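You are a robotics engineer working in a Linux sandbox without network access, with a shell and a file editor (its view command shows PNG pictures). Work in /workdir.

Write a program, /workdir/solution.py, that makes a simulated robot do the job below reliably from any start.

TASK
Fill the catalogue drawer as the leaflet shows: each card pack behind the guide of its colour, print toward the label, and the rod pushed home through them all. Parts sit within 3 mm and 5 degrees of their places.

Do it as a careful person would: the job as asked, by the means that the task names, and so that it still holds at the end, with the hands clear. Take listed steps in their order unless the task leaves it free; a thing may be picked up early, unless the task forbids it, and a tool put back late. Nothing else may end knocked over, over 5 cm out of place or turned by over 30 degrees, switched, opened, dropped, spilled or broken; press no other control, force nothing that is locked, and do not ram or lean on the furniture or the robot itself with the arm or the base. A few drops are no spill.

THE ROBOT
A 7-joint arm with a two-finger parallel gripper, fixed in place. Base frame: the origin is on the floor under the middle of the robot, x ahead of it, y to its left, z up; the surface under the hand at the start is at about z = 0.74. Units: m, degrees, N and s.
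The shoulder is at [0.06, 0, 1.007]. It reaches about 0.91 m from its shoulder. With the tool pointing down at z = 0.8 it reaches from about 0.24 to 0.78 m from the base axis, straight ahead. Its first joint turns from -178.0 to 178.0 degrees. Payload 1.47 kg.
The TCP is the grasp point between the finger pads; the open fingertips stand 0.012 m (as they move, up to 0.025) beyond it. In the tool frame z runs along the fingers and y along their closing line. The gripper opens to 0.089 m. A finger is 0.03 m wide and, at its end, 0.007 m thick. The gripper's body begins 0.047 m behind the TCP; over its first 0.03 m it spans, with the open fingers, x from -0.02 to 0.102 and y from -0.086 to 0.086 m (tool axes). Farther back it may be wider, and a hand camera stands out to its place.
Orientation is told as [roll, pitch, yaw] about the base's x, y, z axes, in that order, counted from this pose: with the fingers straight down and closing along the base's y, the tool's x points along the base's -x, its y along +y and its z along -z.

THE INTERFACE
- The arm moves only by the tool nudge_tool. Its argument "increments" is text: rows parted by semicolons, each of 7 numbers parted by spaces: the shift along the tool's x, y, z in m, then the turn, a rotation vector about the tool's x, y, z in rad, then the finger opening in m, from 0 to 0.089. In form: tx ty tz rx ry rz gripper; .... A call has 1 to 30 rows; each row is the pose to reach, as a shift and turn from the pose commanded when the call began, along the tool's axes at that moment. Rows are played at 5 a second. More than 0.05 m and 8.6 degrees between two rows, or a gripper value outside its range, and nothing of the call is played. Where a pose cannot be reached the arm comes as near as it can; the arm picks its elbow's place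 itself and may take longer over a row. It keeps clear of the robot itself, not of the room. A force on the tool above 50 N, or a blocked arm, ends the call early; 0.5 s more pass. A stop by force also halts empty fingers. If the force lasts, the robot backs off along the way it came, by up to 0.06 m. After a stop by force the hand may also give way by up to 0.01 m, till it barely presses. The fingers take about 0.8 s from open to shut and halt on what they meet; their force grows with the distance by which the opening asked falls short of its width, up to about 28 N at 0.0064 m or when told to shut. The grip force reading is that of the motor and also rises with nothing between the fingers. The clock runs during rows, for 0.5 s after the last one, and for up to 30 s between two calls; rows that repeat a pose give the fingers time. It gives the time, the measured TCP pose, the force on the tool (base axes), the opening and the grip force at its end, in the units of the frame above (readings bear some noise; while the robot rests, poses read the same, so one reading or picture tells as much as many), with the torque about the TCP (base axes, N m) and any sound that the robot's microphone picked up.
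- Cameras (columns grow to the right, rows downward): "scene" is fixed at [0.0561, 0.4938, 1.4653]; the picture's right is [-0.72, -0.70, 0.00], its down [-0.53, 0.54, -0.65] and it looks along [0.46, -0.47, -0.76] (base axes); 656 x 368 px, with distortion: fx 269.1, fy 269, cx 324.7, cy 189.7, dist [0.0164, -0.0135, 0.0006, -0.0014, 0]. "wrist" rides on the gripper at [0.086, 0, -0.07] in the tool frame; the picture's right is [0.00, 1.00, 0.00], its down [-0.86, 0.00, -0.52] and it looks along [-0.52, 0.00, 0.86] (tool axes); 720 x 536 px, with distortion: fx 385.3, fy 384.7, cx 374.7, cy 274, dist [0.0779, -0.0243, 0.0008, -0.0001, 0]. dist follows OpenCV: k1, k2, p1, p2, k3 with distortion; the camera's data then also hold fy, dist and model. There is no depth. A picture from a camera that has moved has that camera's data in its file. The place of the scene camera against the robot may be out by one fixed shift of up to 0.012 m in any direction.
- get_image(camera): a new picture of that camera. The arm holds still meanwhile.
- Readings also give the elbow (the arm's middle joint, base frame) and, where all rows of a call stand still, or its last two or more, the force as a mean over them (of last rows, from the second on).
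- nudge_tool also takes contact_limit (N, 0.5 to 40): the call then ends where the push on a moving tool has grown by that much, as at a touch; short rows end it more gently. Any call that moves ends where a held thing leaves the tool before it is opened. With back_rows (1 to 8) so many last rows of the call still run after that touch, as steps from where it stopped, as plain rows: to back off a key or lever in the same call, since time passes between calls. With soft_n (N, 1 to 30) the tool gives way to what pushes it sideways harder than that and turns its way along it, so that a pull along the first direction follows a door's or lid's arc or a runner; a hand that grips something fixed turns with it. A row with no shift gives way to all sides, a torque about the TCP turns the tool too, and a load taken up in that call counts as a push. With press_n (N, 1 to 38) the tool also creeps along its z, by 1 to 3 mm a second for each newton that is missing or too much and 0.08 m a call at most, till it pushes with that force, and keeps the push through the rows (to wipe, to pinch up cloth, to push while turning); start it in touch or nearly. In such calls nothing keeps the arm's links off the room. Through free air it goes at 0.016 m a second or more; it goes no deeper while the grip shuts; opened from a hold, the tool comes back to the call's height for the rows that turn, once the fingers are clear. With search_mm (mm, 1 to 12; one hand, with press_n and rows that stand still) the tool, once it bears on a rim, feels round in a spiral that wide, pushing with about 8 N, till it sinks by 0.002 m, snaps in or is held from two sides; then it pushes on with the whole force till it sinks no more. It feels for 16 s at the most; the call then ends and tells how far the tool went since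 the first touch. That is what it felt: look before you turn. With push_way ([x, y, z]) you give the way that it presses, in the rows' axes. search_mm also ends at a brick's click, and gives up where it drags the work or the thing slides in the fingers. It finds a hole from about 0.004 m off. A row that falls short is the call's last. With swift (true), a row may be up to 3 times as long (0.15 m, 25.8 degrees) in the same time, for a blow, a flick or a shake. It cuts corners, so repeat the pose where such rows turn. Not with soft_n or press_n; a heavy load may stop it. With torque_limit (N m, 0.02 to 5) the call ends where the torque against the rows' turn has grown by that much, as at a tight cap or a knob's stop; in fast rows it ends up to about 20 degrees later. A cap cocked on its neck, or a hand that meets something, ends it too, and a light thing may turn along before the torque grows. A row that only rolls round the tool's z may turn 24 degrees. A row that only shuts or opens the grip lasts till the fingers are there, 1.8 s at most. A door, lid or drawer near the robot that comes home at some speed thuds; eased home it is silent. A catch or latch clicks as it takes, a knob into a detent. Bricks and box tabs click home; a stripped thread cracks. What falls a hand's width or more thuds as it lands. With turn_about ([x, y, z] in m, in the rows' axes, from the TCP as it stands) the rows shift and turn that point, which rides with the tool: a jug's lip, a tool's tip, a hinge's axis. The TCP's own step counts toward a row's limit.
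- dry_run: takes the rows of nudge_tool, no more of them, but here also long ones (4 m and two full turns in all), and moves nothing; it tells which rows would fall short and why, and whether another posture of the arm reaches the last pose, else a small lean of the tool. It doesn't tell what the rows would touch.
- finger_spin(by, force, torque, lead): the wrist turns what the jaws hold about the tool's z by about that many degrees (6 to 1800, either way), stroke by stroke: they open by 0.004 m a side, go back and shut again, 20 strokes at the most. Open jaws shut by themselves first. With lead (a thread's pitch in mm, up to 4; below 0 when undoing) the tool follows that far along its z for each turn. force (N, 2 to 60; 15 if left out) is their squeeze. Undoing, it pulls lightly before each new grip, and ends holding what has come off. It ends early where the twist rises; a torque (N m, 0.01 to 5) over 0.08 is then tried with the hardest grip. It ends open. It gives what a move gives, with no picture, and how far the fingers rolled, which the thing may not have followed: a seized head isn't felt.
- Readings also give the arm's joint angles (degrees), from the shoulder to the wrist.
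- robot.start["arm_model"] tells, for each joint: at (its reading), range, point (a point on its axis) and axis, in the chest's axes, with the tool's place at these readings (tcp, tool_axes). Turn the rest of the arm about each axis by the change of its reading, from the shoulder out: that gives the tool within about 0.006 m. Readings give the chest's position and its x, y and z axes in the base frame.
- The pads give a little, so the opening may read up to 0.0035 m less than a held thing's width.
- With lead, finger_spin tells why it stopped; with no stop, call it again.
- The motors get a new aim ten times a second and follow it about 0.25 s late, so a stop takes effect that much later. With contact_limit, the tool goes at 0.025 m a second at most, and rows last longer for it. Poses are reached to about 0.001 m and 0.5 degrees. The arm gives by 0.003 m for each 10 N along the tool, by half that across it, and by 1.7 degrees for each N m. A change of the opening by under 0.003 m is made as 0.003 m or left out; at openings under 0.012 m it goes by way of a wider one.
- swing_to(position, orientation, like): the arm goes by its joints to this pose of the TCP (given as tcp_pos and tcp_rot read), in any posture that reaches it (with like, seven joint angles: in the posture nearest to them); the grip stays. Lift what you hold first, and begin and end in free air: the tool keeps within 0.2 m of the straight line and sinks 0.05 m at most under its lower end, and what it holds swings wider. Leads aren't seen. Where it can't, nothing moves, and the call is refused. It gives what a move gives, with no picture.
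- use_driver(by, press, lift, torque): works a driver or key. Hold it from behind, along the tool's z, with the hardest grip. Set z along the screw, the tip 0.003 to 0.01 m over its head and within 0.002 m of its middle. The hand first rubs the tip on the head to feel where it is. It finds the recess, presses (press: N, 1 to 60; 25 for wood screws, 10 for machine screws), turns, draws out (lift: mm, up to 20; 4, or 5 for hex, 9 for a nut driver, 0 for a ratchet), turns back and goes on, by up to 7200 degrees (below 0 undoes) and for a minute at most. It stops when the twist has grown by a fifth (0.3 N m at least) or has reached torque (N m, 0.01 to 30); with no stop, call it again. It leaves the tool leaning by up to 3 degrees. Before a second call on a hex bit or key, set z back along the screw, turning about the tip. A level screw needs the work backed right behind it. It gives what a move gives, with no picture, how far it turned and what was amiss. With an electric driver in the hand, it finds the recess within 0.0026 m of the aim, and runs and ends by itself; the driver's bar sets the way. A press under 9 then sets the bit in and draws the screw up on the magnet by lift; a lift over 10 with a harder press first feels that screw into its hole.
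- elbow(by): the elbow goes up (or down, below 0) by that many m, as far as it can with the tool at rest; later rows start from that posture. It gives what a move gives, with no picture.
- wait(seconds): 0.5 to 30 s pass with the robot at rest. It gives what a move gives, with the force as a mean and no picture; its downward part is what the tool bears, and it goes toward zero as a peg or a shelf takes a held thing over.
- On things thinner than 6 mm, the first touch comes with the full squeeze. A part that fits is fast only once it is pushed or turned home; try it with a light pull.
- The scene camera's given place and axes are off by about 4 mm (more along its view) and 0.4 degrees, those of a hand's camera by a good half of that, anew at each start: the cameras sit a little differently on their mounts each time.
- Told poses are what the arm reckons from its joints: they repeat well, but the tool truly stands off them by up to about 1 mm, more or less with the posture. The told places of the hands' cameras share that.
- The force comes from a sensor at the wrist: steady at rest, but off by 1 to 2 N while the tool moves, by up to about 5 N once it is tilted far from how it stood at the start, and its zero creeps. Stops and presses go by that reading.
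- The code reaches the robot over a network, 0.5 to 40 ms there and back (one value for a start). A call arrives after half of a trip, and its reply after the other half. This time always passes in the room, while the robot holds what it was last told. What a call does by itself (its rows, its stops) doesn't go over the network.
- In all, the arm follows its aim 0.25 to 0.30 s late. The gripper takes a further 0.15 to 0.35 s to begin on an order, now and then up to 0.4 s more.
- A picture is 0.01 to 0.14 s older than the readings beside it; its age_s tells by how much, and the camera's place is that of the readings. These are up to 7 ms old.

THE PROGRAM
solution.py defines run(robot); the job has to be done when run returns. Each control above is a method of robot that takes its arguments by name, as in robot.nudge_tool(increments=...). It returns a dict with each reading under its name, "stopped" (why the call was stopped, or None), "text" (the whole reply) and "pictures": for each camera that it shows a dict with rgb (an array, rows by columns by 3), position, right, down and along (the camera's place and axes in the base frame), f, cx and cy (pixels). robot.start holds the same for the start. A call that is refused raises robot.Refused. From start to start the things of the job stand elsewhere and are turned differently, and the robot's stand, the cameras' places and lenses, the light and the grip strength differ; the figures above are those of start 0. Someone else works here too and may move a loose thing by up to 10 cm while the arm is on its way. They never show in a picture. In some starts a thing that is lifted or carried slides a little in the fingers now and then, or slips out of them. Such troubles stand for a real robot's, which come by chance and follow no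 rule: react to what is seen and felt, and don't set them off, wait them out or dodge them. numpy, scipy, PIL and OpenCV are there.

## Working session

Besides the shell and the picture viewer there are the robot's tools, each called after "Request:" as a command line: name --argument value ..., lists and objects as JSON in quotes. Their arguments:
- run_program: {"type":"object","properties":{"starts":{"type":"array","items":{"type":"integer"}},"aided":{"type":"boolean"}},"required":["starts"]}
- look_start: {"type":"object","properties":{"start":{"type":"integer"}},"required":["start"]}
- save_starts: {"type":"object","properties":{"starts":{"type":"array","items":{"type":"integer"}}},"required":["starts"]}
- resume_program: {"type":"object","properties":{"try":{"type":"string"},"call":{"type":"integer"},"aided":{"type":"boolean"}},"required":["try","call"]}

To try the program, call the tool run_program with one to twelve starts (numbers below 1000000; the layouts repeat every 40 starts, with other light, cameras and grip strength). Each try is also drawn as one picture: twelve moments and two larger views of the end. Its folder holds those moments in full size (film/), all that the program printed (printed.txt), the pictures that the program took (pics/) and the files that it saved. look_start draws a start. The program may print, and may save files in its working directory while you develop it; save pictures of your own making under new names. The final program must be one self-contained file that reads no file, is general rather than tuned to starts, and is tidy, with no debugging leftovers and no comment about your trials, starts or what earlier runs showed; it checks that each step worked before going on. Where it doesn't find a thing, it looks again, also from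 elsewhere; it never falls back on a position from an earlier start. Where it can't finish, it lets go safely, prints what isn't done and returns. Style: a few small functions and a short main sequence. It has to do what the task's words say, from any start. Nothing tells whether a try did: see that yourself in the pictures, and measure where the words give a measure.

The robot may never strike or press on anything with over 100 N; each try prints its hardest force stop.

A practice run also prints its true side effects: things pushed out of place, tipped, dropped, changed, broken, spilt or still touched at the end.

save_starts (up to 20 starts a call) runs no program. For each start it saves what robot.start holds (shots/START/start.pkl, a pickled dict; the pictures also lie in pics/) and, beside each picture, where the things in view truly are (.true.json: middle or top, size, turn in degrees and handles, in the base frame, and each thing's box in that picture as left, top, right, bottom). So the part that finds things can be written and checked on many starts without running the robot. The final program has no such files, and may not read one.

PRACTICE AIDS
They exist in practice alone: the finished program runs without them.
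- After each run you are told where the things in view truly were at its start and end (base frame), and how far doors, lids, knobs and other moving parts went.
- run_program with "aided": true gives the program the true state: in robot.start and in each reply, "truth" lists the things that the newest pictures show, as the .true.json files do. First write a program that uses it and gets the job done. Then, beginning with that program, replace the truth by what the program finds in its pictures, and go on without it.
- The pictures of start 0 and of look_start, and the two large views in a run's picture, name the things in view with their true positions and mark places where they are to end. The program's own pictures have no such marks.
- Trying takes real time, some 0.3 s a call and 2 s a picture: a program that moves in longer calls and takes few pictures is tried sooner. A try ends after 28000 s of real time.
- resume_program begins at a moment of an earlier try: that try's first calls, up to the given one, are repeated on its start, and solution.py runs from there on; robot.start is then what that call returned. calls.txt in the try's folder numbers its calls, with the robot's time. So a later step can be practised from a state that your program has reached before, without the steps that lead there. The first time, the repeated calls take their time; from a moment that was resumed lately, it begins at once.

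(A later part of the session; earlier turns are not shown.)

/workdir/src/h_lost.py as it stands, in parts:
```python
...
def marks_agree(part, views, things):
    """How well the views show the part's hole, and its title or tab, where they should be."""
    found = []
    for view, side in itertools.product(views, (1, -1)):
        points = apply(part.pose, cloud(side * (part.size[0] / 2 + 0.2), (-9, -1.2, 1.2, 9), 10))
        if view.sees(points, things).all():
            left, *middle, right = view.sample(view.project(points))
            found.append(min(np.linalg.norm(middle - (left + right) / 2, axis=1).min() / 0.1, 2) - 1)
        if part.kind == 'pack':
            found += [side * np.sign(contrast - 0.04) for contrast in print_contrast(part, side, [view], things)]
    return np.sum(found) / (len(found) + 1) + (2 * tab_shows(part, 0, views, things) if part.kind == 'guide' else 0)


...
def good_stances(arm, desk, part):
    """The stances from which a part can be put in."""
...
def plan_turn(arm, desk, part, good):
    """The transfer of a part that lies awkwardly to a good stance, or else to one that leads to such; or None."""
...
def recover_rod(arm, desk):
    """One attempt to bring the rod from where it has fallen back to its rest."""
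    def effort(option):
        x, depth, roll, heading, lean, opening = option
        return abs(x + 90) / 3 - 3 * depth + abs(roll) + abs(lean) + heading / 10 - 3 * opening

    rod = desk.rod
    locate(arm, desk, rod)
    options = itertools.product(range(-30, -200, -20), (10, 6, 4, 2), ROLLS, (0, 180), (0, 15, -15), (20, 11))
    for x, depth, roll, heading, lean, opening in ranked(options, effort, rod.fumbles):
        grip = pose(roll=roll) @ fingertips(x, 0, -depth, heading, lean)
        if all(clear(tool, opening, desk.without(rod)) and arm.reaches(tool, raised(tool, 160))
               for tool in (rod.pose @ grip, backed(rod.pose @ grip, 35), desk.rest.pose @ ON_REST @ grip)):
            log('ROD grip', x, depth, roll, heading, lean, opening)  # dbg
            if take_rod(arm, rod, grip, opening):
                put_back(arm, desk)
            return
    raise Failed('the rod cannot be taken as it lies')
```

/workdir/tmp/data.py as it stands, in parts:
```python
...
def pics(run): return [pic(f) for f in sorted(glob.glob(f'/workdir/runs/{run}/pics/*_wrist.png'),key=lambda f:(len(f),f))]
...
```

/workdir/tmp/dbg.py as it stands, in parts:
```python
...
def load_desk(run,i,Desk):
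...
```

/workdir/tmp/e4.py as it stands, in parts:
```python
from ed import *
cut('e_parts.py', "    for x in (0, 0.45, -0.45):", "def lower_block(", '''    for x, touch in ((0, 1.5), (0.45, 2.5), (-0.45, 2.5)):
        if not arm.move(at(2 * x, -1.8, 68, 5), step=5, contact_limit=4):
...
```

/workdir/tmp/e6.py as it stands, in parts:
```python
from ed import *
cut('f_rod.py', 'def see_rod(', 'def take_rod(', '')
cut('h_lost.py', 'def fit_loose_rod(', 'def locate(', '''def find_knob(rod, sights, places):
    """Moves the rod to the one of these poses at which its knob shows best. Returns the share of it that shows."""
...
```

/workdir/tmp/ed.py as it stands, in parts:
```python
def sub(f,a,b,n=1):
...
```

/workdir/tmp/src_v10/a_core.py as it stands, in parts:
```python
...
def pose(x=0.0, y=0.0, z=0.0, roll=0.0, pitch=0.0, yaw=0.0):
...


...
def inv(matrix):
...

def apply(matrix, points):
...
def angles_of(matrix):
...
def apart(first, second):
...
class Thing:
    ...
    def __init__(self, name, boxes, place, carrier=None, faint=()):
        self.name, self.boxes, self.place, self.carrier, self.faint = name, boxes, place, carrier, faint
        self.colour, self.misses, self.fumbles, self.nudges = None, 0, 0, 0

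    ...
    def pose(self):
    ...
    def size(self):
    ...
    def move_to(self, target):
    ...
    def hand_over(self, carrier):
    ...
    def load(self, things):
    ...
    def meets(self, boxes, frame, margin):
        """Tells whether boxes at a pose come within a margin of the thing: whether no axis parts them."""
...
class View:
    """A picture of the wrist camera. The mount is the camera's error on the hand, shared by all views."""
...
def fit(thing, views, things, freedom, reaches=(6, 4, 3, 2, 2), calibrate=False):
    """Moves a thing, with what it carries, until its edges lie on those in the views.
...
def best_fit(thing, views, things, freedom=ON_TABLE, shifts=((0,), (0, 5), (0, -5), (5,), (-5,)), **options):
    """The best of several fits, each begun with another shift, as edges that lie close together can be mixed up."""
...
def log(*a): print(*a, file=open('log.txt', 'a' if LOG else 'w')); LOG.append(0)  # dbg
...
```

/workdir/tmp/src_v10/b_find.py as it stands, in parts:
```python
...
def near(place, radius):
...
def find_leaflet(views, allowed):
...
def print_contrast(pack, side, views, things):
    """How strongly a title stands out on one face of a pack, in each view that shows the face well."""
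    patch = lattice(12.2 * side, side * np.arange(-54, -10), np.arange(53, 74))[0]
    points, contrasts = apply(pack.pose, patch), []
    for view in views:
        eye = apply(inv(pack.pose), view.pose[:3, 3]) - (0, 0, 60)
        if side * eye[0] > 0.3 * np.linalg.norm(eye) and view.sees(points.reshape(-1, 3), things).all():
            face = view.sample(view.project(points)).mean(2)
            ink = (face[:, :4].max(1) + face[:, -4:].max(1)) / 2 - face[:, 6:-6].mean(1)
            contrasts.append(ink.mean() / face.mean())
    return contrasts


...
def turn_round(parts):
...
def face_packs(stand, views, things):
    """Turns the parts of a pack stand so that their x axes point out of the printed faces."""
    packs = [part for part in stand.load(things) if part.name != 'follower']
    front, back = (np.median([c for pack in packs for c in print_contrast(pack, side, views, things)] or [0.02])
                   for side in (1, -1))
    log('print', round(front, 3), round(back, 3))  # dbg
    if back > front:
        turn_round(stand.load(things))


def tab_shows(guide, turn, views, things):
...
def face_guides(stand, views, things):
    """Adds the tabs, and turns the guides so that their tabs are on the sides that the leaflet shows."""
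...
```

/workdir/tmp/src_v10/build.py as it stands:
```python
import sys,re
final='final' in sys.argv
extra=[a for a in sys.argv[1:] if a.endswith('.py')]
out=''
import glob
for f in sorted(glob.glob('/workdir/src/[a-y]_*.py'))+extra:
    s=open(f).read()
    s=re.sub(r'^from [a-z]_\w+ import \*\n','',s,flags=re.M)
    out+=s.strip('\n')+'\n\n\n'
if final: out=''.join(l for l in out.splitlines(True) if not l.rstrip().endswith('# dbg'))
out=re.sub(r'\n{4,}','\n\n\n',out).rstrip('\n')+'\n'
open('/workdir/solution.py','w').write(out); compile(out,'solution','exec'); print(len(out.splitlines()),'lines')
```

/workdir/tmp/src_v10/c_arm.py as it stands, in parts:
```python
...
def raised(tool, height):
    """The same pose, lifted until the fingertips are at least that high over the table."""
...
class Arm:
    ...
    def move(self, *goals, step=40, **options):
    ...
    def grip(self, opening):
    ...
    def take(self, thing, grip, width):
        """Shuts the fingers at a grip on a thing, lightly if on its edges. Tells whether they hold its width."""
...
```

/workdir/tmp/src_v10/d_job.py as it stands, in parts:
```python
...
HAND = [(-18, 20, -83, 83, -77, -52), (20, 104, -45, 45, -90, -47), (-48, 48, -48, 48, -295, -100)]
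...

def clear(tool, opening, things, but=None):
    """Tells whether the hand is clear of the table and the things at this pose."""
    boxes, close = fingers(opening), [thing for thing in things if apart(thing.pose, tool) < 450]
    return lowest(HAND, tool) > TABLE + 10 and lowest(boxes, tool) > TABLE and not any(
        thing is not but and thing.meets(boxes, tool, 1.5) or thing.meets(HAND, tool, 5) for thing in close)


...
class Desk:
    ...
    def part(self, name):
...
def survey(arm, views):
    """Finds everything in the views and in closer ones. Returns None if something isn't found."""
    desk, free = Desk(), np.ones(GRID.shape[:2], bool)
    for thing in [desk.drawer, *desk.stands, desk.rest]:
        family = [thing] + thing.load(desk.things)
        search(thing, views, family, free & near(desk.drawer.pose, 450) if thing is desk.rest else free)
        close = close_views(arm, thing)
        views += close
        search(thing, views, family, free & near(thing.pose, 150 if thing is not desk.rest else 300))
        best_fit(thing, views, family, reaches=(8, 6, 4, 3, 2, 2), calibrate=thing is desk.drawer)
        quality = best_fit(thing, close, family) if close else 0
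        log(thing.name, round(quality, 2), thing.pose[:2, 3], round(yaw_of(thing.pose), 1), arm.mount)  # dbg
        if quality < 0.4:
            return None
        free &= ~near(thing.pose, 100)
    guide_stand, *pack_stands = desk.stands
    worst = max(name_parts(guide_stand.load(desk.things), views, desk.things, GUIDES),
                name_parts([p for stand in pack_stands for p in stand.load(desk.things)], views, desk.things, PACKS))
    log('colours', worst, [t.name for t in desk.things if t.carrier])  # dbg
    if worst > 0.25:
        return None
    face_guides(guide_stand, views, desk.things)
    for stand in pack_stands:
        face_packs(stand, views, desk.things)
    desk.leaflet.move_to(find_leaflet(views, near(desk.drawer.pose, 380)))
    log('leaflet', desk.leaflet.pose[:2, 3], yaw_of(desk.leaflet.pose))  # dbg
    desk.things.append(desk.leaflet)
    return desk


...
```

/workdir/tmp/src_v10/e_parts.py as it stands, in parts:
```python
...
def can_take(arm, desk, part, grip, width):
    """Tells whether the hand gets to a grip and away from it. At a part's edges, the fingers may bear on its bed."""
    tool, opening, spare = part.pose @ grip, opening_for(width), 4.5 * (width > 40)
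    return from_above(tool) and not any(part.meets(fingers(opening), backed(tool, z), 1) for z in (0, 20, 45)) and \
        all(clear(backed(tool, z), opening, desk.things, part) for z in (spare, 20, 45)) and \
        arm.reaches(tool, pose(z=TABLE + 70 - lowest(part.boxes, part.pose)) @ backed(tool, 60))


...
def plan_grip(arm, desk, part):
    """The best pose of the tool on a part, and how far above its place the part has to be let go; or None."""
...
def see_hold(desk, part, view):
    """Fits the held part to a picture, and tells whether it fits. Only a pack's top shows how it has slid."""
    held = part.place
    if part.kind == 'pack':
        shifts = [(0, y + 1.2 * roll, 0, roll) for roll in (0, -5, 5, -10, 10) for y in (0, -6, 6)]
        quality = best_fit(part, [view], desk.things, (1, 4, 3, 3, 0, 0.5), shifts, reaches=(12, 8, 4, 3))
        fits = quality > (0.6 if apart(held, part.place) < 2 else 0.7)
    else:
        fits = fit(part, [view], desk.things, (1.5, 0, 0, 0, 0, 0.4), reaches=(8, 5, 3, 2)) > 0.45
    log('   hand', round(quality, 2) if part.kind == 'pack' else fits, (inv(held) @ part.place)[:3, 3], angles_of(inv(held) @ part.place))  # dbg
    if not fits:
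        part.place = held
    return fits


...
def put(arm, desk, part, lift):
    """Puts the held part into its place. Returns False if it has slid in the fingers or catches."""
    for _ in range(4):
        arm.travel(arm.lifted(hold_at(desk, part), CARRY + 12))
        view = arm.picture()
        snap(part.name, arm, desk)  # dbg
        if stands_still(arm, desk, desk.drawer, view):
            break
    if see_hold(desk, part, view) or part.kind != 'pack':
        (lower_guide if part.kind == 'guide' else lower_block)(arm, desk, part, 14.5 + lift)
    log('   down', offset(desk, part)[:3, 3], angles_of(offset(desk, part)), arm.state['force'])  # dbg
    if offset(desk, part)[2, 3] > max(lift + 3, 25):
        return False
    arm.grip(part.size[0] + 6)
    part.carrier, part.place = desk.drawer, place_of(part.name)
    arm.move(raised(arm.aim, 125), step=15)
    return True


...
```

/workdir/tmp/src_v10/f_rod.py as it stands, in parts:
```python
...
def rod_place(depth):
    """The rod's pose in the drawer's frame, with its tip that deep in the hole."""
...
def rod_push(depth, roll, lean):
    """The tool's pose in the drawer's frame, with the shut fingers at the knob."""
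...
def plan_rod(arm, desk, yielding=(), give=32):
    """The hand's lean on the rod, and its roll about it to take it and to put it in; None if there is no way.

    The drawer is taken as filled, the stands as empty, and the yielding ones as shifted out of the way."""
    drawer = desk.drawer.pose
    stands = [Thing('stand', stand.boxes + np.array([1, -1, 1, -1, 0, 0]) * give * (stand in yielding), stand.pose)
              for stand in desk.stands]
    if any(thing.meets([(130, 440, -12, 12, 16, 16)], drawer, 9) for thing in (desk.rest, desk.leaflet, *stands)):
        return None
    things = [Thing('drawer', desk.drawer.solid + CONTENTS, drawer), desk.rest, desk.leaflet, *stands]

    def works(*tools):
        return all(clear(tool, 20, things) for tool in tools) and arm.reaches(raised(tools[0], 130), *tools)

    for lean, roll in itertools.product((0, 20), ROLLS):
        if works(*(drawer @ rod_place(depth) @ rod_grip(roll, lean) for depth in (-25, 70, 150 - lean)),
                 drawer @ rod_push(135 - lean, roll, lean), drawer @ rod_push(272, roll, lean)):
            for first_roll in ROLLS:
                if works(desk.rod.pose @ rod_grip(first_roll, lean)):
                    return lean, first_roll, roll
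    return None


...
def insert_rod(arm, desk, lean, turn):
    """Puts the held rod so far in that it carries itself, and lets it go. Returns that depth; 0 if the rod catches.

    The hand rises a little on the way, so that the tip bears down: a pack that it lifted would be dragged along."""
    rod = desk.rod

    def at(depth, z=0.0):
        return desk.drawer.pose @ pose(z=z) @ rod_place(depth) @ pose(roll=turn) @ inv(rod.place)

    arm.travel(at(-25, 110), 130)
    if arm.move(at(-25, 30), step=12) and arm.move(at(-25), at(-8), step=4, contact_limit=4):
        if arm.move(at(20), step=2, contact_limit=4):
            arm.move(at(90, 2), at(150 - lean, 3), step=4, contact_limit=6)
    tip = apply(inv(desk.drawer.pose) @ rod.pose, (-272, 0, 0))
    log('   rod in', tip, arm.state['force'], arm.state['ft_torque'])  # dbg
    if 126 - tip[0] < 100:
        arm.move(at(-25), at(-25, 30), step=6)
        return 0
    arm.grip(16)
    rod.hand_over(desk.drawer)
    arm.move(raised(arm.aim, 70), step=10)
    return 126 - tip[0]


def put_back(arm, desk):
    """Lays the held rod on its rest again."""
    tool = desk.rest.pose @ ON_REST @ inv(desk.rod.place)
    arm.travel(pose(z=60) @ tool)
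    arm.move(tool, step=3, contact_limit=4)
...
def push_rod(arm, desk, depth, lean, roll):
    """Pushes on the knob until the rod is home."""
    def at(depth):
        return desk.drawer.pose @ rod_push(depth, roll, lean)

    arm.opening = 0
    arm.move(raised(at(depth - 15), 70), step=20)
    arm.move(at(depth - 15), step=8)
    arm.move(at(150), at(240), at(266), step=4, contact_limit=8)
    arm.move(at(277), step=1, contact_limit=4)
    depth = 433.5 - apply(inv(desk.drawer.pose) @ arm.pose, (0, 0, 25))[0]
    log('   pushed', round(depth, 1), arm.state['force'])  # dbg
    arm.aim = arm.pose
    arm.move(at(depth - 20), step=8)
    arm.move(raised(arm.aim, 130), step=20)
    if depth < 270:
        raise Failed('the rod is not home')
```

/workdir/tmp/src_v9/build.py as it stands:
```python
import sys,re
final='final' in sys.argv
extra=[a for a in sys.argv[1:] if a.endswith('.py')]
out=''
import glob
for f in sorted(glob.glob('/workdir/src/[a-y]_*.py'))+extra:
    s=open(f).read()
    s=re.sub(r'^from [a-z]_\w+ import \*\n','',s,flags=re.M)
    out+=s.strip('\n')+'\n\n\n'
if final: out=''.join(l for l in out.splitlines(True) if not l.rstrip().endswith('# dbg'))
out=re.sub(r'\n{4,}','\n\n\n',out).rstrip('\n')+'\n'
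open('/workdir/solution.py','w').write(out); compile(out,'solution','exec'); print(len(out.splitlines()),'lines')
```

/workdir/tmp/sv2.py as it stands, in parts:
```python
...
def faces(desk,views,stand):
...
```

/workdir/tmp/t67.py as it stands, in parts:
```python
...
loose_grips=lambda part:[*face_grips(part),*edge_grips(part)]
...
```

View /workdir/tmp/a.png

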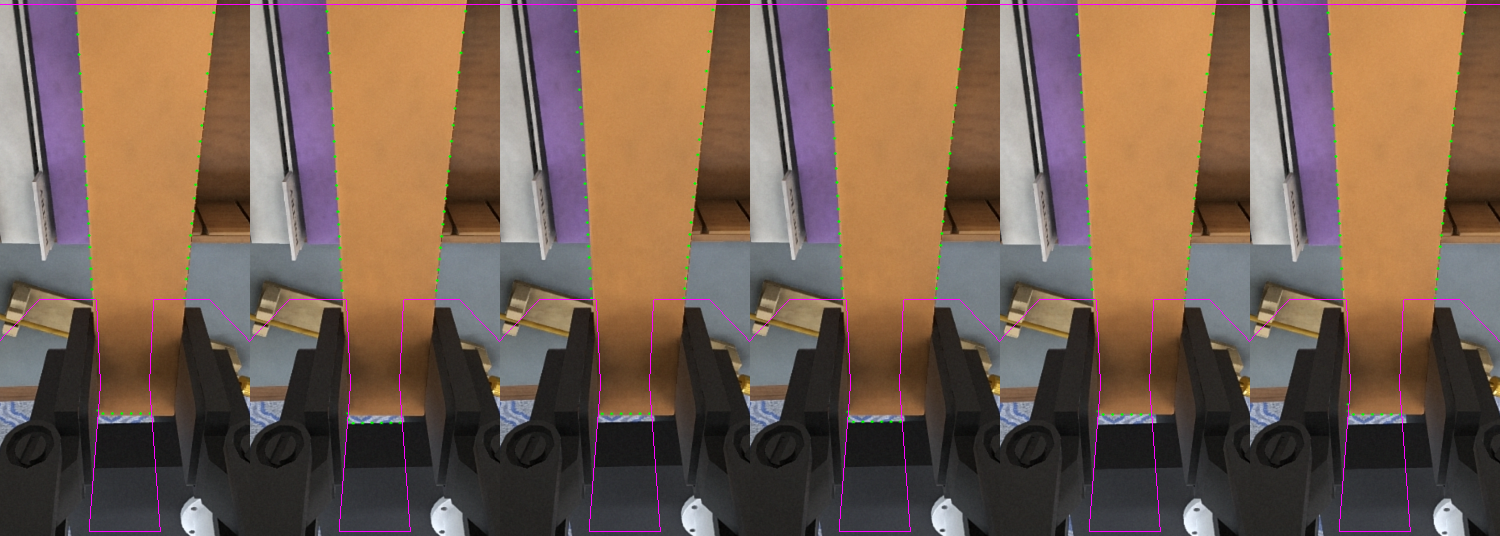

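```bash
cd /workdir/src && sed -n '/^def fit/,$p' a_core.py | head -75; cat > /tmp/e.py <<'E'
from ed import *
sub('b_find.py',"""            ink = (face[:, :4].max(1) + face[:, -4:].max(1)) / 2 - face[:, 6:-6].mean(1)
            contrasts.append(ink.mean() / face.mean())
""","""            upward, along = face.mean(0), face[:, 9:-6].mean(1)
            paper = np.minimum(np.maximum.accumulate(upward), np.maximum.accumulate(upward[::-1])[::-1])
            contrasts.append(((paper - upward).max() + np.abs(np.diff(along, 2)).mean()) / face.mean() - 0.018)
""")
sub('b_find.py','''"""How strongly a title stands out on one face of a pack, in each view that shows the face well."""''','''"""How strongly a title stands out on one face of a pack, in each view that shows it well; below 0 if blank."""''')
sub('b_find.py','''    """Turns the parts of a pack stand so that their x axes point out of the printed faces."""''','''    """Turns the parts of a pack stand so that their x axes point out of the printed faces. False if none shows."""''')
sub('b_find.py',"or [0.02])","or [0])")
sub('b_find.py',"""        turn_round(stand.load(things))
""","""        turn_round(stand.load(things))
    return max(front, back) > 0
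""")
sub('d_job.py',"""    if worst > 0.25:
        return None
    face_guides(guide_stand, views, desk.things)
    for stand in pack_stands:
        face_packs(stand, views, desk.things)
    desk.leaflet.move_to(find_leaflet(views, near(desk.drawer.pose, 380)))
""","""    if worst > 0.25 or not all(face_packs(stand, views, desk.things) for stand in pack_stands):
        return None
    face_guides(guide_stand, views, desk.things)
    beyond = ~near(pose(), np.linalg.norm(desk.drawer.pose[:2, 3]))
    desk.leaflet.move_to(find_leaflet(views, beyond & near(desk.drawer.pose, 380)))
""")
sub('e_parts.py',"""        quality = best_fit(part, [view], desk.things, (1, 4, 3, 3, 0, 0.5), shifts, reaches=(12, 8, 4, 3))
        fits = quality > (0.6 if apart(held, part.place) < 2 else 0.7)
""","""        firm = fit(part, [view], desk.things, (1, 1, 1, 0.5, 0, 0.5), (4, 3)) + 0.05, part.place
        slid = best_fit(part, [view], desk.things, (1, 4, 3, 3, 0, 0.5), shifts, reaches=(12, 8, 4, 3)), part.place
        quality, part.place = max(firm, slid, key=lambda result: result[0])
        fits = quality > (0.63 if apart(held, part.place) < 2 else 0.7)
""")
sub('e_parts.py',"    arm.grip(part.size[0] + 6)\n    part.carrier","    arm.grip(part.size[0] + (2 if part.kind == 'pack' else 6))\n    part.carrier")
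E
PYTHONPATH=/workdir/tmp python /tmp/e.py; cd ../tmp; cat > t84.py <<'E'
from sv2 import *
from multiprocessing import Pool
def one(run):
    S=pickle.load(open(f'/workdir/runs/{run}/snaps.pkl','rb')); P=pics(run); out=[]
    for i,s in enumerate(S):
        if s[0].endswith('pack') and s[5]<40:
            desk,tag,count,mount,tool,width=load_desk(run,i,Desk); v=View(P[count],mount,width); p=desk.part(tag); h=p.place
            shifts = [(0, y + 1.2 * roll, 0, roll) for roll in (0, -5, 5, -10, 10) for y in (0, -6, 6)]
            q=best_fit(p, [v], desk.things, (1, 4, 3, 3, 0, 0.5), shifts, reaches=(12, 8, 4, 3)); a=inv(h)@p.place; p.place=h
            ok=see_hold(desk,p,v); b=inv(h)@p.place
            out.append((run,tag,round(inv(h)[1,3]),round(q,2),ok,np.r_[a[:3,3],angles_of(a)[0]].round(1),np.r_[b[:3,3],angles_of(b)[0]].round(1)))
    return out
runs=[f.split('/')[-2] for f in sorted(glob.glob('/workdir/runs/069*/snaps.pkl')+glob.glob('/workdir/runs/055*/snaps.pkl')+glob.glob('/workdir/runs/046*/snaps.pkl'))]
with Pool(2) as p: Rs=sum(p.map(one,runs,1),[])
for r in Rs:
    if abs(r[5][1])>1.6 or abs(r[6][1])>1.6 or not r[4]: print(*r)
print(len(Rs),np.median(np.abs([r[5] for r in Rs]),0),np.median(np.abs([r[6] for r in Rs]),0),np.percentile(np.abs([r[6][0]-r[5][0] for r in Rs]),(50,90,99)))
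E
python t84.py
```

```text
def fit(thing, views, things, freedom, reaches=(6, 4, 3, 2, 2), calibrate=False):
    """Moves a thing, with what it carries, until its edges lie on those in the views.

    freedom is how far each of its six coordinates may be off. Returns the share of edges that were found."""
    start, mount = thing.pose, views[0].mount
    points, directions = thing.edges(things)
    spread = np.r_[freedom, np.array([3, 3, 3, 0.3, 0.3, 0.3]) * calibrate]
    free, state, mount_before = np.flatnonzero(spread), np.zeros(12), mount.copy()

    def errors(values):
        frame, camera = start @ pose(*values[:6]), pose(*(mount_before + values[6:]))
        return np.concatenate([((view.pixels(apply(inv(view.told @ camera) @ frame, p)) - found) * normal).sum(1)
                               for view, p, found, normal, _ in matches])

    for reach in reaches:
        matches, lengthwise, frame = [], [], thing.pose
        for view in views:
            seen = view.sees(apply(frame, points), things)
            if seen.any():
                matches.append((view, points[seen], *match_edges(
                    view, apply(frame, points[seen]), directions[seen] @ frame[:3, :3].T, reach)))
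                lengthwise.append(np.abs(directions[seen, 0]) > 0.5)
        if sum(len(match[1]) for match in matches) < 20:
            return 0.0
        strength = np.concatenate([match[4] for match in matches])
        for _ in range(3):
            error = errors(state)
            jacobian = np.column_stack([(errors(state + 0.01 * np.eye(12)[i]) - error) / 0.01 for i in free])
            weight = 0.2 * np.minimum(strength / 0.04, 1) ** 2 / (1 + (error / (0.3 * reach)) ** 2) ** 2
            state[free] -= np.linalg.solve(jacobian.T @ (weight[:, None] * jacobian) + np.diag(spread[free] ** -2.0),
                                           jacobian.T @ (weight * error) + state[free] / spread[free] ** 2)
        thing.move_to(start @ pose(*state[:6]))
        mount[:] = mount_before + state[6:]
    good, lengthwise = (np.abs(errors(state)) < 1.2) & (strength > 0.012), np.concatenate(lengthwise)
    share = min((good[group].sum() + 10 * good.mean()) / (group.sum() + 10) for group in (lengthwise, ~lengthwise))
    return share * min(len(good) / 30, 1)


def best_fit(thing, views, things, freedom=ON_TABLE, shifts=((0,), (0, 5), (0, -5), (5,), (-5,)), **options):
    """The best of several fits, each begun with another shift, as edges that lie close together can be mixed up."""
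    mount = views[0].mount
    start, mount_before, fits = thing.place, mount.copy(), []
    for shift in shifts:
        thing.place, mount[:] = start @ pose(*shift), mount_before
        fits.append((fit(thing, views, things, freedom, **options), thing.place, mount.copy()))
        if fits[-1][0] > 0.85:
            break
    quality, thing.place, mount[:] = max(fits, key=lambda result: result[0] + 0.03 * (result is fits[0]))
    return quality
np.set_printoptions(precision=1, suppress=True, linewidth=200)  # dbg
LOG = []  # dbg
def log(*a): print(*a, file=open('log.txt', 'a' if LOG else 'w')); LOG.append(0)  # dbg
SNAPS = []  # dbg
def snap(tag, arm, desk):  # dbg
    import pickle  # dbg
    SNAPS.append((tag, arm.count, arm.mount.copy(), arm.pose, arm.aim, arm.width, [(t.name, t.boxes, t.pose, 'hand' if t.carrier is arm else t.carrier and desk.things.index(t.carrier), t.faint) for t in desk.things]))  # dbg
    pickle.dump(SNAPS, open('snaps.pkl', 'wb'))  # dbg
    pickle.dump({t.name: t.colour for t in desk.things}, open('colours.pkl', 'wb'))  # dbg
import warnings; warnings.simplefilter('ignore')  # dbg
046_start253 blue pack 45 0.83 True [-0.1  3.5 -0.7  2.6] [-0.1  3.5 -0.8  2.7]
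046_start256 blue pack 40 0.76 True [0.3 1.9 0.8 5.6] [ 0.3 -0.3  0.2  0. ]
046_start257 red pack 39 0.9 True [ 0.2  3.9 -1.5  3.4] [ 0.2  3.9 -1.5  3.4]
046_start259 purple pack -4 0.89 True [-0.2  5.7  0.2 -0. ] [-0.1  0.6  0.2 -0.1]
055_start259 purple pack -4 0.87 True [-0.3 -3.2  2.6 -3.6] [-0.2  2.1  2.1 -3. ]
055_start265 purple pack 0 0.74 False [  0.1 -20.    2.3 -15. ] [ 0.  0.  0. -0.]
055_start266 white pack 1 0.58 False [-0.6  0.3  0.8  0.3] [ 0.  0.  0. -0.]
055_start266 red pack 0 0.57 False [-0.6  0.4  0.5  0.3] [0. 0. 0. 0.]
055_start266 red pack -17 0.87 True [ 0.1  2.9 -0.7  2.1] [ 0.1  2.9 -0.7  2.1]
055_start267 purple pack 0 0.72 True [ -0.6 -22.3   1.6 -15.1] [ -0.3 -22.    2.2 -15.1]
055_start267 red pack 0 0.74 True [ -0.4 -22.7   1.7 -15.3] [ -0.4 -22.6   2.  -15.3]
069_start272 orange pack -44 1.0 True [-0.4 -3.8 -3.5 -3.2] [-0.4 -3.8 -3.5 -3. ]
069_start276 orange pack -44 1.0 True [ 0.1 -3.2  0.9 -0.3] [ 0.1 -0.1  0.6  0. ]
069_start276 orange pack -44 1.0 True [ 0.4 -3.4  0.2 -0.5] [ 0.4 -0.4  0.1 -0.1]
242 [0.3 0.3 0.5 0.2] [0.2 0.2 0.4 0.1] [0.   0.1  0.26]
```

```bash
cd /workdir && for c in "046_start256 blue" "046_start259 purple" "055_start259 purple" "069_start272 orange" "055_start267 red"; do set -- $c; echo == $c; grep -A9 "^$2 pack grip" runs/$1/log.txt | grep -E "hand|beside|down|CAUGHT|DROP" | cut -c1-70 | tr '\n' '|'; echo; done; grep -B9 "CAUGHT.*pack" runs/069_start287/log.txt runs/069_start306/log.txt -h | grep -E "grip \[|hand|beside|down|CAUGHT|DROP" | cut -c1-80
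```

```text
== 046_start256 blue
   hand 0.76 [0.3 1.9 0.8] [ 5.6  0.  -0.1]|   beside 2|   down [-0.2  1.3 34.6] [-0.2  0.1 -0.2] [-0.1, 0.1, 2.6]|
== 046_start259 purple
   hand 0.89 [-0.2  5.7  0.2] [-0.  0.  0.]|   down [ 0.8 -4.5 49. ] [ 0.2  0.4 -0.1] [-0.4, 0.4, -0.6]|   hand 0.96 [-0.   0.2 -0.2] [ 0.2  0.  -0. ]|   beside 0|   down [ 0.2 -0.3 29.6] [ 0. -0.  0.] [-0.4, 0.1, -2.0]|
== 055_start259 purple
   hand 0.87 [-0.3 -3.2  2.6] [-3.6  0.   0.2]|   down [ 0.2 -1.9 40.2] [ 0.7  0.  -0.3] [2.1, 1.1, -1.5]|   hand 0.89 [-0.2  0.5  0.7] [ 0.1  0.  -0.1]|   beside 0|   down [ 0.   0.1 16.4] [-0.  -0.1 -0. ] [-0.6, 0.1, -2.4]|
== 069_start272 orange
DROPPED stopped in row 4:  [546.8 285.5 862.1] 437.9 chest axes: [[|   hand 1.0 [-0.4 -3.8 -3.5] [-3.2  0.   0. ]|   beside 0|   down [ 0.5 -0.6 16.6] [-0.2 -0.1 -0. ] [0.1, -0.4, -1.2]|
== 055_start267 red
   hand 0.74 [ -0.4 -22.7   1.7] [-15.3   0.    0.1]|   beside 0|   down [ 0.1 -0.1 36. ] [-0. -0. -0.] [-0.3, -0.1, -1.3]|   hand 0.78 [0.8 0.3 0.7] [ 0.3  0.  -0.2]|   beside 0|   down [-0.8  0.2 21.2] [ 0.1 -0.1 -0.1] [0.0, -0.5, -1.1]|
white pack grip [ 0.  0. 61.] [180.   0.  90.] t 191.0
   hand 0.98 [0.5 0.1 0.9] [0.1 0.  0.1]
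   down [ 1.6 -0.3 75.3] [ 0.1 -0.1 -0.2] [0.0, 0.2, -1.7]
CAUGHT white pack 75.3
   hand 0.83 [ 0.  -0.1 -0.5] [0.1 0.  0.1]
   down [ 1.  -4.5 50.5] [-0.4 -0.1  0.3] [-0.5, 0.8, -1.7]
CAUGHT red pack 50.5
   hand 0.89 [0.1 0.2 0.5] [-0.   0.  -0.1]
   down [ 0.9 -1.8 55. ] [ 0.4 -0.2 -0.1] [2.9, 0.4, -0.4]
CAUGHT yellow pack 55.0
```

```bash
cd /workdir/src && cat > /tmp/e.py <<'E'
from ed import *
sub('h_lost.py',"side * np.sign(contrast - 0.04) for contrast","side * np.sign(contrast) for contrast")
sub('f_rod.py',"""    arm.grip(16)
    rod.hand_over(desk.drawer)
    arm.move(raised(arm.aim, 70), step=10)
    return 126 - tip[0]
""","""    arm.grip(16)
    rod.hand_over(desk.drawer)
    if arm.move(at(80 - tip[0], -1), step=8, contact_limit=4) and arm.take(rod, pose(46) @ grip, 4.8):
        with contextlib.suppress(Dropped):
            arm.move(at(83 - tip[0], 3), at(150 - lean, 3), step=4, contact_limit=6)
    rod.hand_over(desk.drawer)
    arm.grip(16)
    arm.move(raised(arm.aim, 70), step=10)
    return 398 - rod.place[0, 3]
""")
sub('f_rod.py',"""    rod = desk.rod

    def at(depth, z=0.0):
        return desk.drawer.pose @ pose(z=z) @ rod_place(depth) @ pose(roll=turn) @ inv(rod.place)
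""","""    rod, grip = desk.rod, inv(desk.rod.place)

    def at(depth, z=0.0):
        return desk.drawer.pose @ pose(z=z) @ rod_place(depth) @ pose(roll=turn) @ grip
""")
sub('f_rod.py','''"""Puts the held rod so far in that it carries itself, and lets it go. Returns that depth; 0 if the rod catches.
''','''"""Feeds the held rod in, in two strokes, until it carries itself. Returns that depth; 0 if the rod catches.
''')
sub('f_rod.py',"arm.move(at(150), at(240), at(266), step=4, contact_limit=8)","arm.move(at(240), at(266), step=4, contact_limit=8)")
E
PYTHONPATH=/workdir/tmp python /tmp/e.py; sed -n 15,20p f_rod.py; grep -h "rod in" ../runs/069*/log.txt ../runs/055*/log.txt | cut -c1-60 | head -30
```

```text
def rod_grip(roll, lean):
    return pose(roll=roll) @ fingertips(-70, 0, -10, 0, lean)


def rod_push(depth, roll, lean):
    """The tool's pose in the drawer's frame, with the shut fingers at the knob."""
   rod in [-24.3   0.2  24.8] [-1.2, -2.8, -3.7] [-0.06, 0.1
   rod in [-24.5  -0.3  27.5] [0.0, -0.3, -1.6] [0.04, -0.05
   rod in [-24.   -0.   26.1] [1.8, -1.4, -1.6] [-0.06, 0.09
   rod in [-23.4  -0.5  26.5] [-0.1, -0.6, -2.4] [-0.08, -0.
   rod in [-22.9   0.5  26.2] [2.5, 0.6, -0.4] [-0.13, 0.11,
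   rod in [-23.5  -0.1  26.3] [-2.2, 0.5, -3.2] [-0.11, -0.0
   rod in [-3.3  0.1 26.5] [1.5, -1.2, -2.6] [-0.19, 0.0, -0
   rod in [-24.    0.1  27.3] [-0.2, 0.2, -2.4] [0.01, -0.08
   rod in [-23.5  -0.7  26.4] [1.7, -0.7, -3.2] [-0.01, 0.17
   rod in [-23.4  -0.4  25.8] [-2.2, -1.5, -2.3] [-0.12, 0.0
   rod in [-23.5   0.6  26.8] [0.0, 0.3, -2.3] [0.06, -0.06,
   rod in [-23.9  -0.   26.3] [0.9, 0.1, -1.2] [-0.03, 0.09,
   rod in [-24.1   0.5  26.3] [0.5, -0.1, -2.6] [-0.04, 0.15
   rod in [-24.4   1.3  27.2] [0.3, 1.1, -0.8] [-0.17, 0.04,
   rod in [-23.3  -1.5  26.9] [-2.2, -0.9, -2.0] [0.01, -0.1
   rod in [-24.2  -0.1  25.9] [-0.4, -0.6, -0.6] [0.09, -0.0
   rod in [-23.   -0.1  26. ] [-1.8, -2.6, -2.5] [0.03, 0.02
   rod in [-24.3  -1.7  26.8] [-0.7, -0.4, -1.3] [0.08, -0.1
   rod in [-25.1   0.4  27. ] [-0.1, -0.5, -0.4] [0.09, -0.0
   rod in [-24.1   0.2  27.3] [0.2, 0.0, -0.9] [-0.02, -0.06
   rod in [-24.4   0.3  26.4] [0.5, 0.4, -0.8] [-0.06, -0.01
```

```bash
cd /workdir/src && cat > /tmp/e.py <<'E'
from ed import *
sub('f_rod.py',"""    tip = apply(inv(desk.drawer.pose) @ rod.pose, (-272, 0, 0))
    log('   rod in', tip, arm.state['force'], arm.state['ft_torque'])  # dbg
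    if 126 - tip[0] < 100:
""","""    depth = 398 - (inv(desk.drawer.pose) @ rod.pose)[0, 3]
    log('   rod in', depth, arm.state['force'], arm.state['ft_torque'])  # dbg
    if depth < 100:
""")
sub('f_rod.py',"at(80 - tip[0], -1)","at(depth - 46, -1)")
sub('f_rod.py',"at(83 - tip[0], 3), at(150 - lean, 3), step=4, contact_limit=6)\n","at(depth - 43, 2), at(150 - lean, 2), step=4, contact_limit=6)\n    log('   rod on', arm.state['force'], arm.state['ft_torque'])  # dbg\n")
sub('f_rod.py',"rod_push(135 - lean, roll, lean)","rod_push(180 - lean, roll, lean)")
E
PYTHONPATH=/workdir/tmp python /tmp/e.py; python build.py ../tmp/x20.py; cd ../tmp; (time python t67.py) 2>&1 | cut -c1-2500
```

```text
1749 lines
Still running in the background as job /tmp/bash_jobs.1000/f31d98950f3a (pid 14688).
```

```bash
cat /tmp/bash_jobs.1000/f31d98950f3a/stdout
```

```text
1749 lines
Counter({'direct': 124, 'turn 23guide': 29, 'turn 0 pack': 12, 'NONE 6 0': 10, 'turn 11guide': 8, 'turn 12guide': 5, 'NONE 10 0': 5, 'turn 0lower': 3, 'NONE 1 0': 3, 'detour 90guide': 2, 'NONE 18 0': 2, 'NONE 20 0': 1, 'NONE 3 35': 1, 'NONE 3 0': 1, 'NONE 15 0': 1, 'detour 89 pack': 1, 'NONE 5 0': 1, 'NONE 7 0': 1, 'NONE 1 15': 1, 'detour 89guide': 1, 'NONE 2 22': 1, 'NONE 8 0': 1, 'NONE 1 30': 1, 'detour 0 pack': 1, 'NONE 0 16': 1}) 49
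detour 42_205:5  pack ; 44_247:3 guide ; 55_266:5 guide ; 55_266:7 guide ; 55_266:21  pack 
NONE 39_233:11 guide 6 0; 39_233:15 guide 6 0; 39_233:20 guide 6 0; 39_236:2 lower 20 0; 40_225:0 guide 10 0; 40_228:1 guide 10 0; 40_228:4 guide 10 0; 40_235:13 guide 3 35; 40_235:15 guide 3 0; 42_205:4  pack 15 0; 42_205:9 guide 6 0; 42_205:10 guide 6 0; 42_205:15 guide 5 0; 42_205:18 guide 1 0; 42_205:19 guide 1 0; 42_205:28  pack 7 0; 42_96:15 guide 1 15; 42_96:19 guide 1 0; 44_247:15 guide 6 0; 44_247:19 guide 6 0; 45_243:11 guide 2 22; 46_255:1 guide 10 0; 46_255:2 guide 10 0; 46_258:3 guide 8 0; 55_266:0 guide 6 0; 55_266:1 guide 6 0; 55_266:3 guide 6 0; 55_266:15 guide 1 30; 55_266:26 guide 0 16; 55_270:14  pack 18 0; 55_270:15  pack 18 0

real	20m3.388s
user	39m35.514s
sys	0m0.310s
```

```bash
cd /workdir/src && cat > /tmp/e.py <<'E'
from ed import *
sub('d_job.py','''def clear(tool, opening, things, but=None):
    """Tells whether the hand is clear of the table and the things at this pose."""''','''def clear(tool, opening, things, but=None, margin=1.5):
    """Tells whether the hand is clear of the table and the things at this pose."""''')
sub('d_job.py',"""        thing is not but and thing.meets(boxes, tool, 1.5) or thing.meets(HAND, tool, 5) for thing in close)""","""        thing is not but and thing.meets(boxes, tool, margin) or thing.meets(HAND, tool, margin + 3.5)
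        for thing in close)""")
sub('e_parts.py',"desk.things, part) for z in (spare, 20, 45))","desk.things, part, part.margin) for z in (spare, 20, 45))")
sub('a_core.py',"self.colour, self.misses, self.fumbles, self.nudges = None, 0, 0, 0","self.colour, self.misses, self.fumbles, self.nudges, self.margin = None, 0, 0, 0, 1.5")
E
PYTHONPATH=/workdir/tmp python /tmp/e.py; cd ../tmp; cp none.pkl none2.pkl; cat > t85.py <<'E'
from t67 import *
M=float(sys.argv[1])
def one(s):
    run,k,name=s[:3]; arm,desk,part=load(run,k,name); part.margin=M; tag=f'{run[1:3]}_{run[9:]}:{k}'
    if plan_grip(arm,desk,part): return tag+' direct'
    G=[g for g in loose_grips(part) if can_take(arm,desk,part,*g[:2])]; good=good_stances(arm,desk,part) if G else []; p=G and plan_turn(arm,desk,part,good)
    n=[int(sum(g[1]==w for g in G)) for w in (part.size[0],45,part.size[2])]
    r=('turn' if any(np.allclose(p[2],g[0]) for g in good) else 'detour')+' %d w%d'%(abs(angles_of(p[2])[1]),p[1]) if p else 'NONE'
    return f'{tag} {name[-5:]} g{len(good)} {n} {r}'
if __name__=='__main__':
    S=[s for s in pickle.load(open('none2.pkl','rb')) if s[0]!='046_start255']+[('055_start270',0,'purple pack')]
    if len(sys.argv)>2: S=[s for s in S if f'{s[0][9:]}:{s[1]}' in sys.argv[2:]]
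    with Pool(2) as p: Rs=p.map(one,S,1)
    for k in ('direct','turn','detour','NONE'): print('; '.join(r for r in Rs if k in r)); print()
E
time python t85.py -1.5; python cv.py 39_233:11 39_233:20 39_236:2 40_225:0 40_228:1 40_235:13 40_235:15 42_205:4 42_205:9 42_205:15 42_205:18 42_205:28 42_96:15 42_96:19 44_247:15 45_243:11
```

```text
39_233:15 guide g6 [0, 2, 0] turn 12 w45; 39_233:20 guide g6 [0, 2, 0] turn 12 w45; 40_235:15 guide g3 [2, 2, 0] turn 11 w2; 42_205:18 guide g1 [0, 0, 4] turn 11 w75; 55_270:14  pack g18 [0, 0, 20] turn 0 w75

40_225:0 guide g10 [0, 2, 0] detour 90 w45; 44_247:15 guide g6 [0, 0, 9] detour 89 w75

39_233:11 guide g0 [0, 0, 0] NONE; 39_236:2 lower g0 [0, 0, 0] NONE; 40_228:1 guide g0 [0, 0, 0] NONE; 40_228:4 guide g0 [0, 0, 0] NONE; 40_235:13 guide g3 [0, 42, 4] NONE; 42_205:4  pack g0 [0, 0, 0] NONE; 42_205:9 guide g0 [0, 0, 0] NONE; 42_205:10 guide g0 [0, 0, 0] NONE; 42_205:15 guide g0 [0, 0, 0] NONE; 42_205:19 guide g0 [0, 0, 0] NONE; 42_205:28  pack g0 [0, 0, 0] NONE; 42_96:15 guide g1 [0, 8, 9] NONE; 42_96:19 guide g0 [0, 0, 0] NONE; 44_247:19 guide g0 [0, 0, 0] NONE; 45_243:11 guide g2 [0, 28, 0] NONE; 46_258:3 guide g0 [0, 0, 0] NONE; 55_266:0 guide g0 [0, 0, 0] NONE; 55_266:1 guide g0 [0, 0, 0] NONE; 55_266:3 guide g0 [0, 0, 0] NONE; 55_266:15 guide g1 [0, 3, 32] NONE; 55_266:26 guide g0 [0, 0, 18] NONE; 55_270:15  pack g0 [0, 0, 0] NONE; 55_270:0  pack g0 [0, 0, 0] NONE

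real	2m27.971s
user	4m41.572s
sys	0m0.069s
```

View /workdir/tmp/a.png

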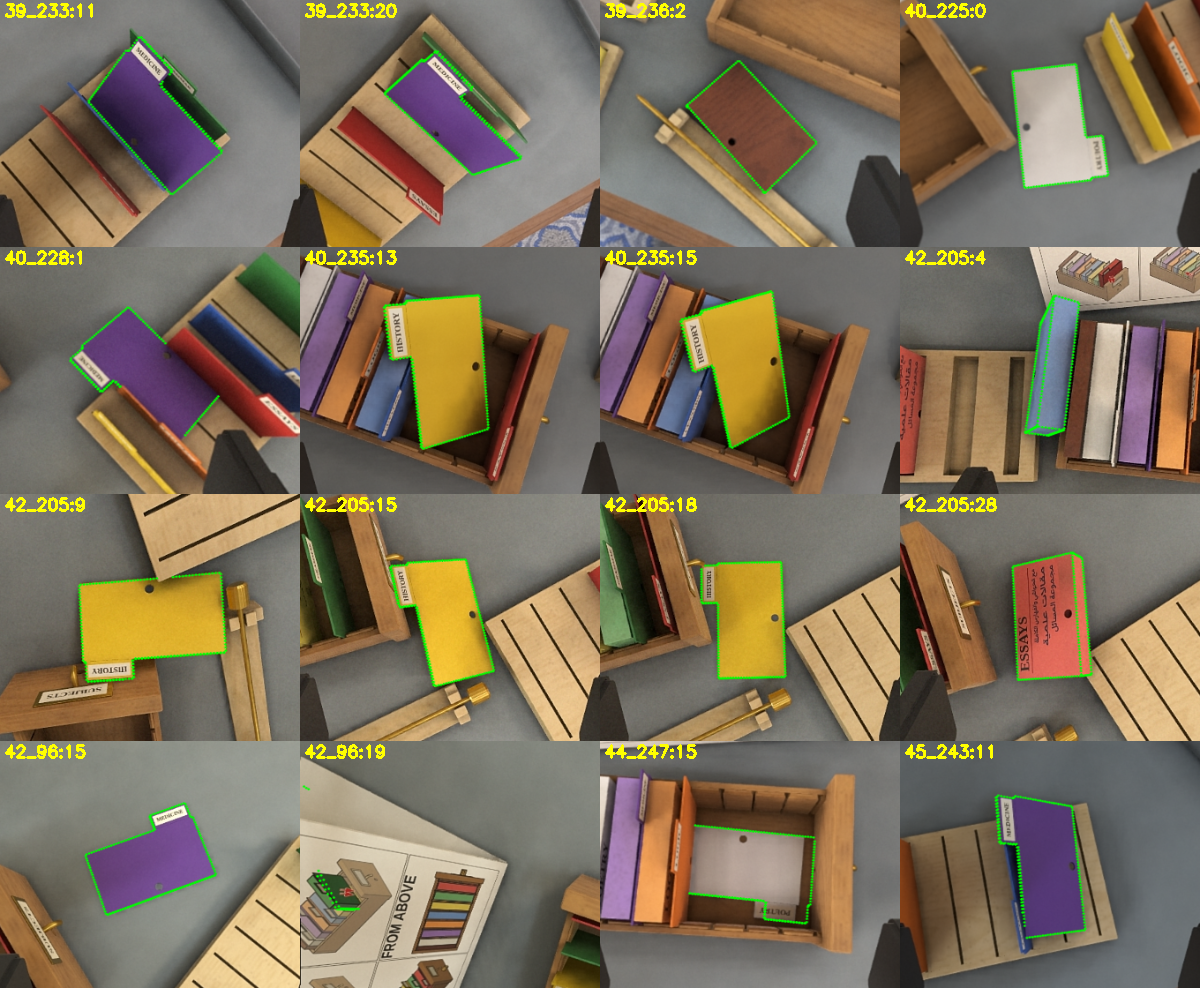

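```bash
cd /workdir && python - <<'E'
import glob,re
for f in sorted(glob.glob('runs/0[3-6]*/log.txt')):
    if f<'runs/039': continue
    L=open(f).read().splitlines()
    for i,l in enumerate(L):
        if l.startswith('REGRASP') and 'guide' in L[i+1]:
            n=lambda s:' '.join(str(round(float(x))) for x in re.findall(r'-?\d+\.?\d*',s)); o=[]
            for m in L[i+2:i+14]:
                if 'gripped' in m: o.append('w'+m.split()[1])
                if m.startswith('DROPPED'): o.append('DROP')
                if m.startswith('SET DOWN'): o.append('set '+' '.join(n(m).split()[:3]))
                if m.startswith('LOCATED'): o.append('loc '+' '.join(n(m).split()[4:7])); break
            print(f[6:8],f[14:17],'RG',n(l).split()[0],n(l.split('] [')[1]),'| g',n(L[i+1].split('] [')[0]),'|',*o)
E
```

```text
39 236 RG 2 -90 -12 180 | g 0 -57 12 | w2.0 set 0 0 -1 loc 819 -90 -14
40 209 RG 75 90 12 0 | g 9 62 38 | w75.6 set 0 0 2 loc 820 90 12
40 209 RG 75 -90 -12 180 | g -3 -43 38 | w75.9 set 1 0 0 loc 819 -90 -14
40 225 RG 75 -90 -12 180 | g 4 5 38 | w76.0 set 0 -1 -1 loc 820 -91 -13
40 225 RG 75 90 12 0 | g 6 23 38 | w76.0 set 1 0 1 loc 820 91 13
40 225 RG 75 -90 -12 180 | g 3 -43 38 | w76.0 set 0 -1 -1 loc 819 -90 -12
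40 228 RG 75 -90 -12 180 | g -5 -21 38 | w76.0 set 0 0 1 loc 820 -91 -13
40 232 RG 75 -90 -12 180 | g -5 -43 38 | w76.0 set 0 0 1 loc 821 -91 -12
40 233 RG 75 -90 -12 180 | g 3 5 38 | w75.9 set 0 0 2 loc 820 -90 -12
40 233 RG 75 -90 -12 180 | g 3 -43 38 | w75.9
40 235 RG 2 90 12 0 | g 0 59 51 | w2.1 set 0 1 33 loc 818 90 17
40 235 RG 75 90 12 0 | g -5 43 38 | w75.9 DROP loc 762 101 -75
40 235 RG 75 90 12 0 | g -5 43 38 | w75.9 set 0 1 25 loc 818 84 12
42 205 RG 75 -90 -12 180 | g 3 -43 38 | w76.2 DROP loc 741 -111 -90
42 205 RG 75 -90 -12 180 | g 3 -43 38 | w76.2 set 0 0 33 loc 820 -91 -6
42 212 RG 75 -90 -12 180 | g -1 -44 38 | w75.9 set 0 1 0 loc 820 -90 -13
42 212 RG 75 90 12 0 | g 1 44 38 | w75.9 set 0 -1 1 loc 820 90 14
42 230 RG 75 -90 -12 180 | g -5 53 38 | w76.0 set 1 2 2 loc 800 -89 -49
42 230 RG 75 -90 -12 180 | g 2 5 38 | w76.0 set 0 0 1 loc 820 -90 -15
42 96/ RG 75 -90 -12 180 | g -6 -23 38 | loc 743 -151 -86
42 96/ RG 75 -90 -12 180 | g 3 5 38 | w72.5 loc 741 -178 -90
42 96/ RG 75 -90 -12 180 | g 4 5 38 | w71.7 loc 741 -179 -90
42 96/ RG 75 -90 -12 180 | g -1 4 38 | w72.0 loc 741 -179 -90
42 96/ RG 75 -90 -12 180 | g 4 5 38 | w72.0 loc 741 -179 -90
42 96/ RG 75 -90 -12 180 | g -1 4 38 | w75.6 loc 741 176 -90
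42 96/ RG 75 -90 -12 180 | g -1 -21 38 | w75.3 DROP loc 741 174 -90
42 96/ RG 75 -90 -12 180 | g -6 -46 38 | loc 741 173 -90
42 96/ RG 75 -90 -12 180 | g -5 -46 38 | w2.0
44 247 RG 75 -90 -12 180 | g -13 29 38 | w76.0 loc 788 -97 -65
44 247 RG 75 -90 -12 180 | g 2 5 38 | w76.0 DROP loc 789 -94 -63
44 247 RG 75 -90 -12 180 | g 2 5 38 | w76.0 set 0 0 6 loc 755 78 -90
45 243 RG 75 -90 -12 180 | g -9 -61 38 | w76.0 set 0 -1 0 loc 820 -91 -13
45 247 RG 75 -90 -24 180 | g -5 -43 38 | w76.0 set 0 0 1 loc 816 -90 -24
45 248 RG 75 -90 -24 180 | g 2 -43 38 | w76.0 set 0 -1 1 loc 816 -90 -24
46 253 RG 75 90 24 0 | g 9 44 38 | w76.0 set 0 1 2 loc 755 37 89
46 253 RG 75 90 24 0 | g 5 -2 38 | w76.0 set 0 0 1 loc 816 90 24
55 265 RG 75 -90 -24 180 | g 0 4 38 | w76.0 set 0 0 1 loc 816 -90 -24
55 266 RG 75 -90 -24 180 | g -2 4 38 | w75.9 set 0 1 8 loc 817 -90 -23
56 266 RG 75 -90 -24 180 | g -2 16 38 | w75.9 DROP loc 769 -104 -71
56 266 RG 75 -90 -24 180 | g -7 17 38 | w75.9 set 0 0 26 loc 755 5 -90
56 266 RG 75 -90 -24 180 | g -2 16 38 | w75.9 set 0 0 0 loc 817 -90 -24
57 233 RG 45 -90 -24 180 | g 1 -42 86 | w42.5 loc 768 -178 -74
57 233 RG 45 -90 -24 180 | g 1 -42 86 | w42.5 loc 768 -178 -74
57 233 RG 45 -90 -24 180 | g 1 -42 86 | w42.5 loc 768 -178 -74
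57 233 RG 45 -90 -24 180 | g 1 -42 86 | w42.0 loc 769 -178 -74
57 233 RG 45 -90 -24 180 | g 1 -42 107 | w44.0 set 0 1 1 loc 816 -90 -24
58 258 RG 75 0 90 0 | g 2 -16 38 | w73.2 DROP loc 755 -168 90
58 258 RG 75 0 90 0 | g 2 -16 38 | w71.5 loc 755 -168 90
58 258 RG 75 0 90 0 | g 2 -16 38 | w72.0 loc 755 -168 90
58 258 RG 75 0 90 0 | g 2 -16 38 | w71.5 loc 755 -168 90
58 258 RG 75 0 90 0 | g 2 -16 38 | w71.5 loc 755 -169 90
58 258 RG 75 90 90 0 | g 2 -16 38 | w71.5 loc 755 -169 90
58 258 RG 75 -90 90 0 | g 2 -16 38 | w72.4 loc 755 -169 90
58 258 RG 75 90 90 0 | g 2 -16 38 | w68.0 loc 755 -170 90
58 258 RG 75 -135 90 0 | g 2 -16 38 | w71.5 loc 755 -170 90
58 258 RG 75 0 90 0 | g 2 -16 38 | w72.0 loc 755 -170 90
58 258 RG 75 90 90 0 | g 2 -16 38 | w72.4 loc 755 -170 90
58 258 RG 75 -90 90 0 | g 2 -16 38 | w70.8
59 209 RG 45 27 12 0 | g -1 0 71 | w44.1 set -1 1 1 loc 786 27 12
69 306 RG 45 -27 12 0 | g 0 -42 77 | w44.0 set 0 0 2 loc 786 -28 11
```

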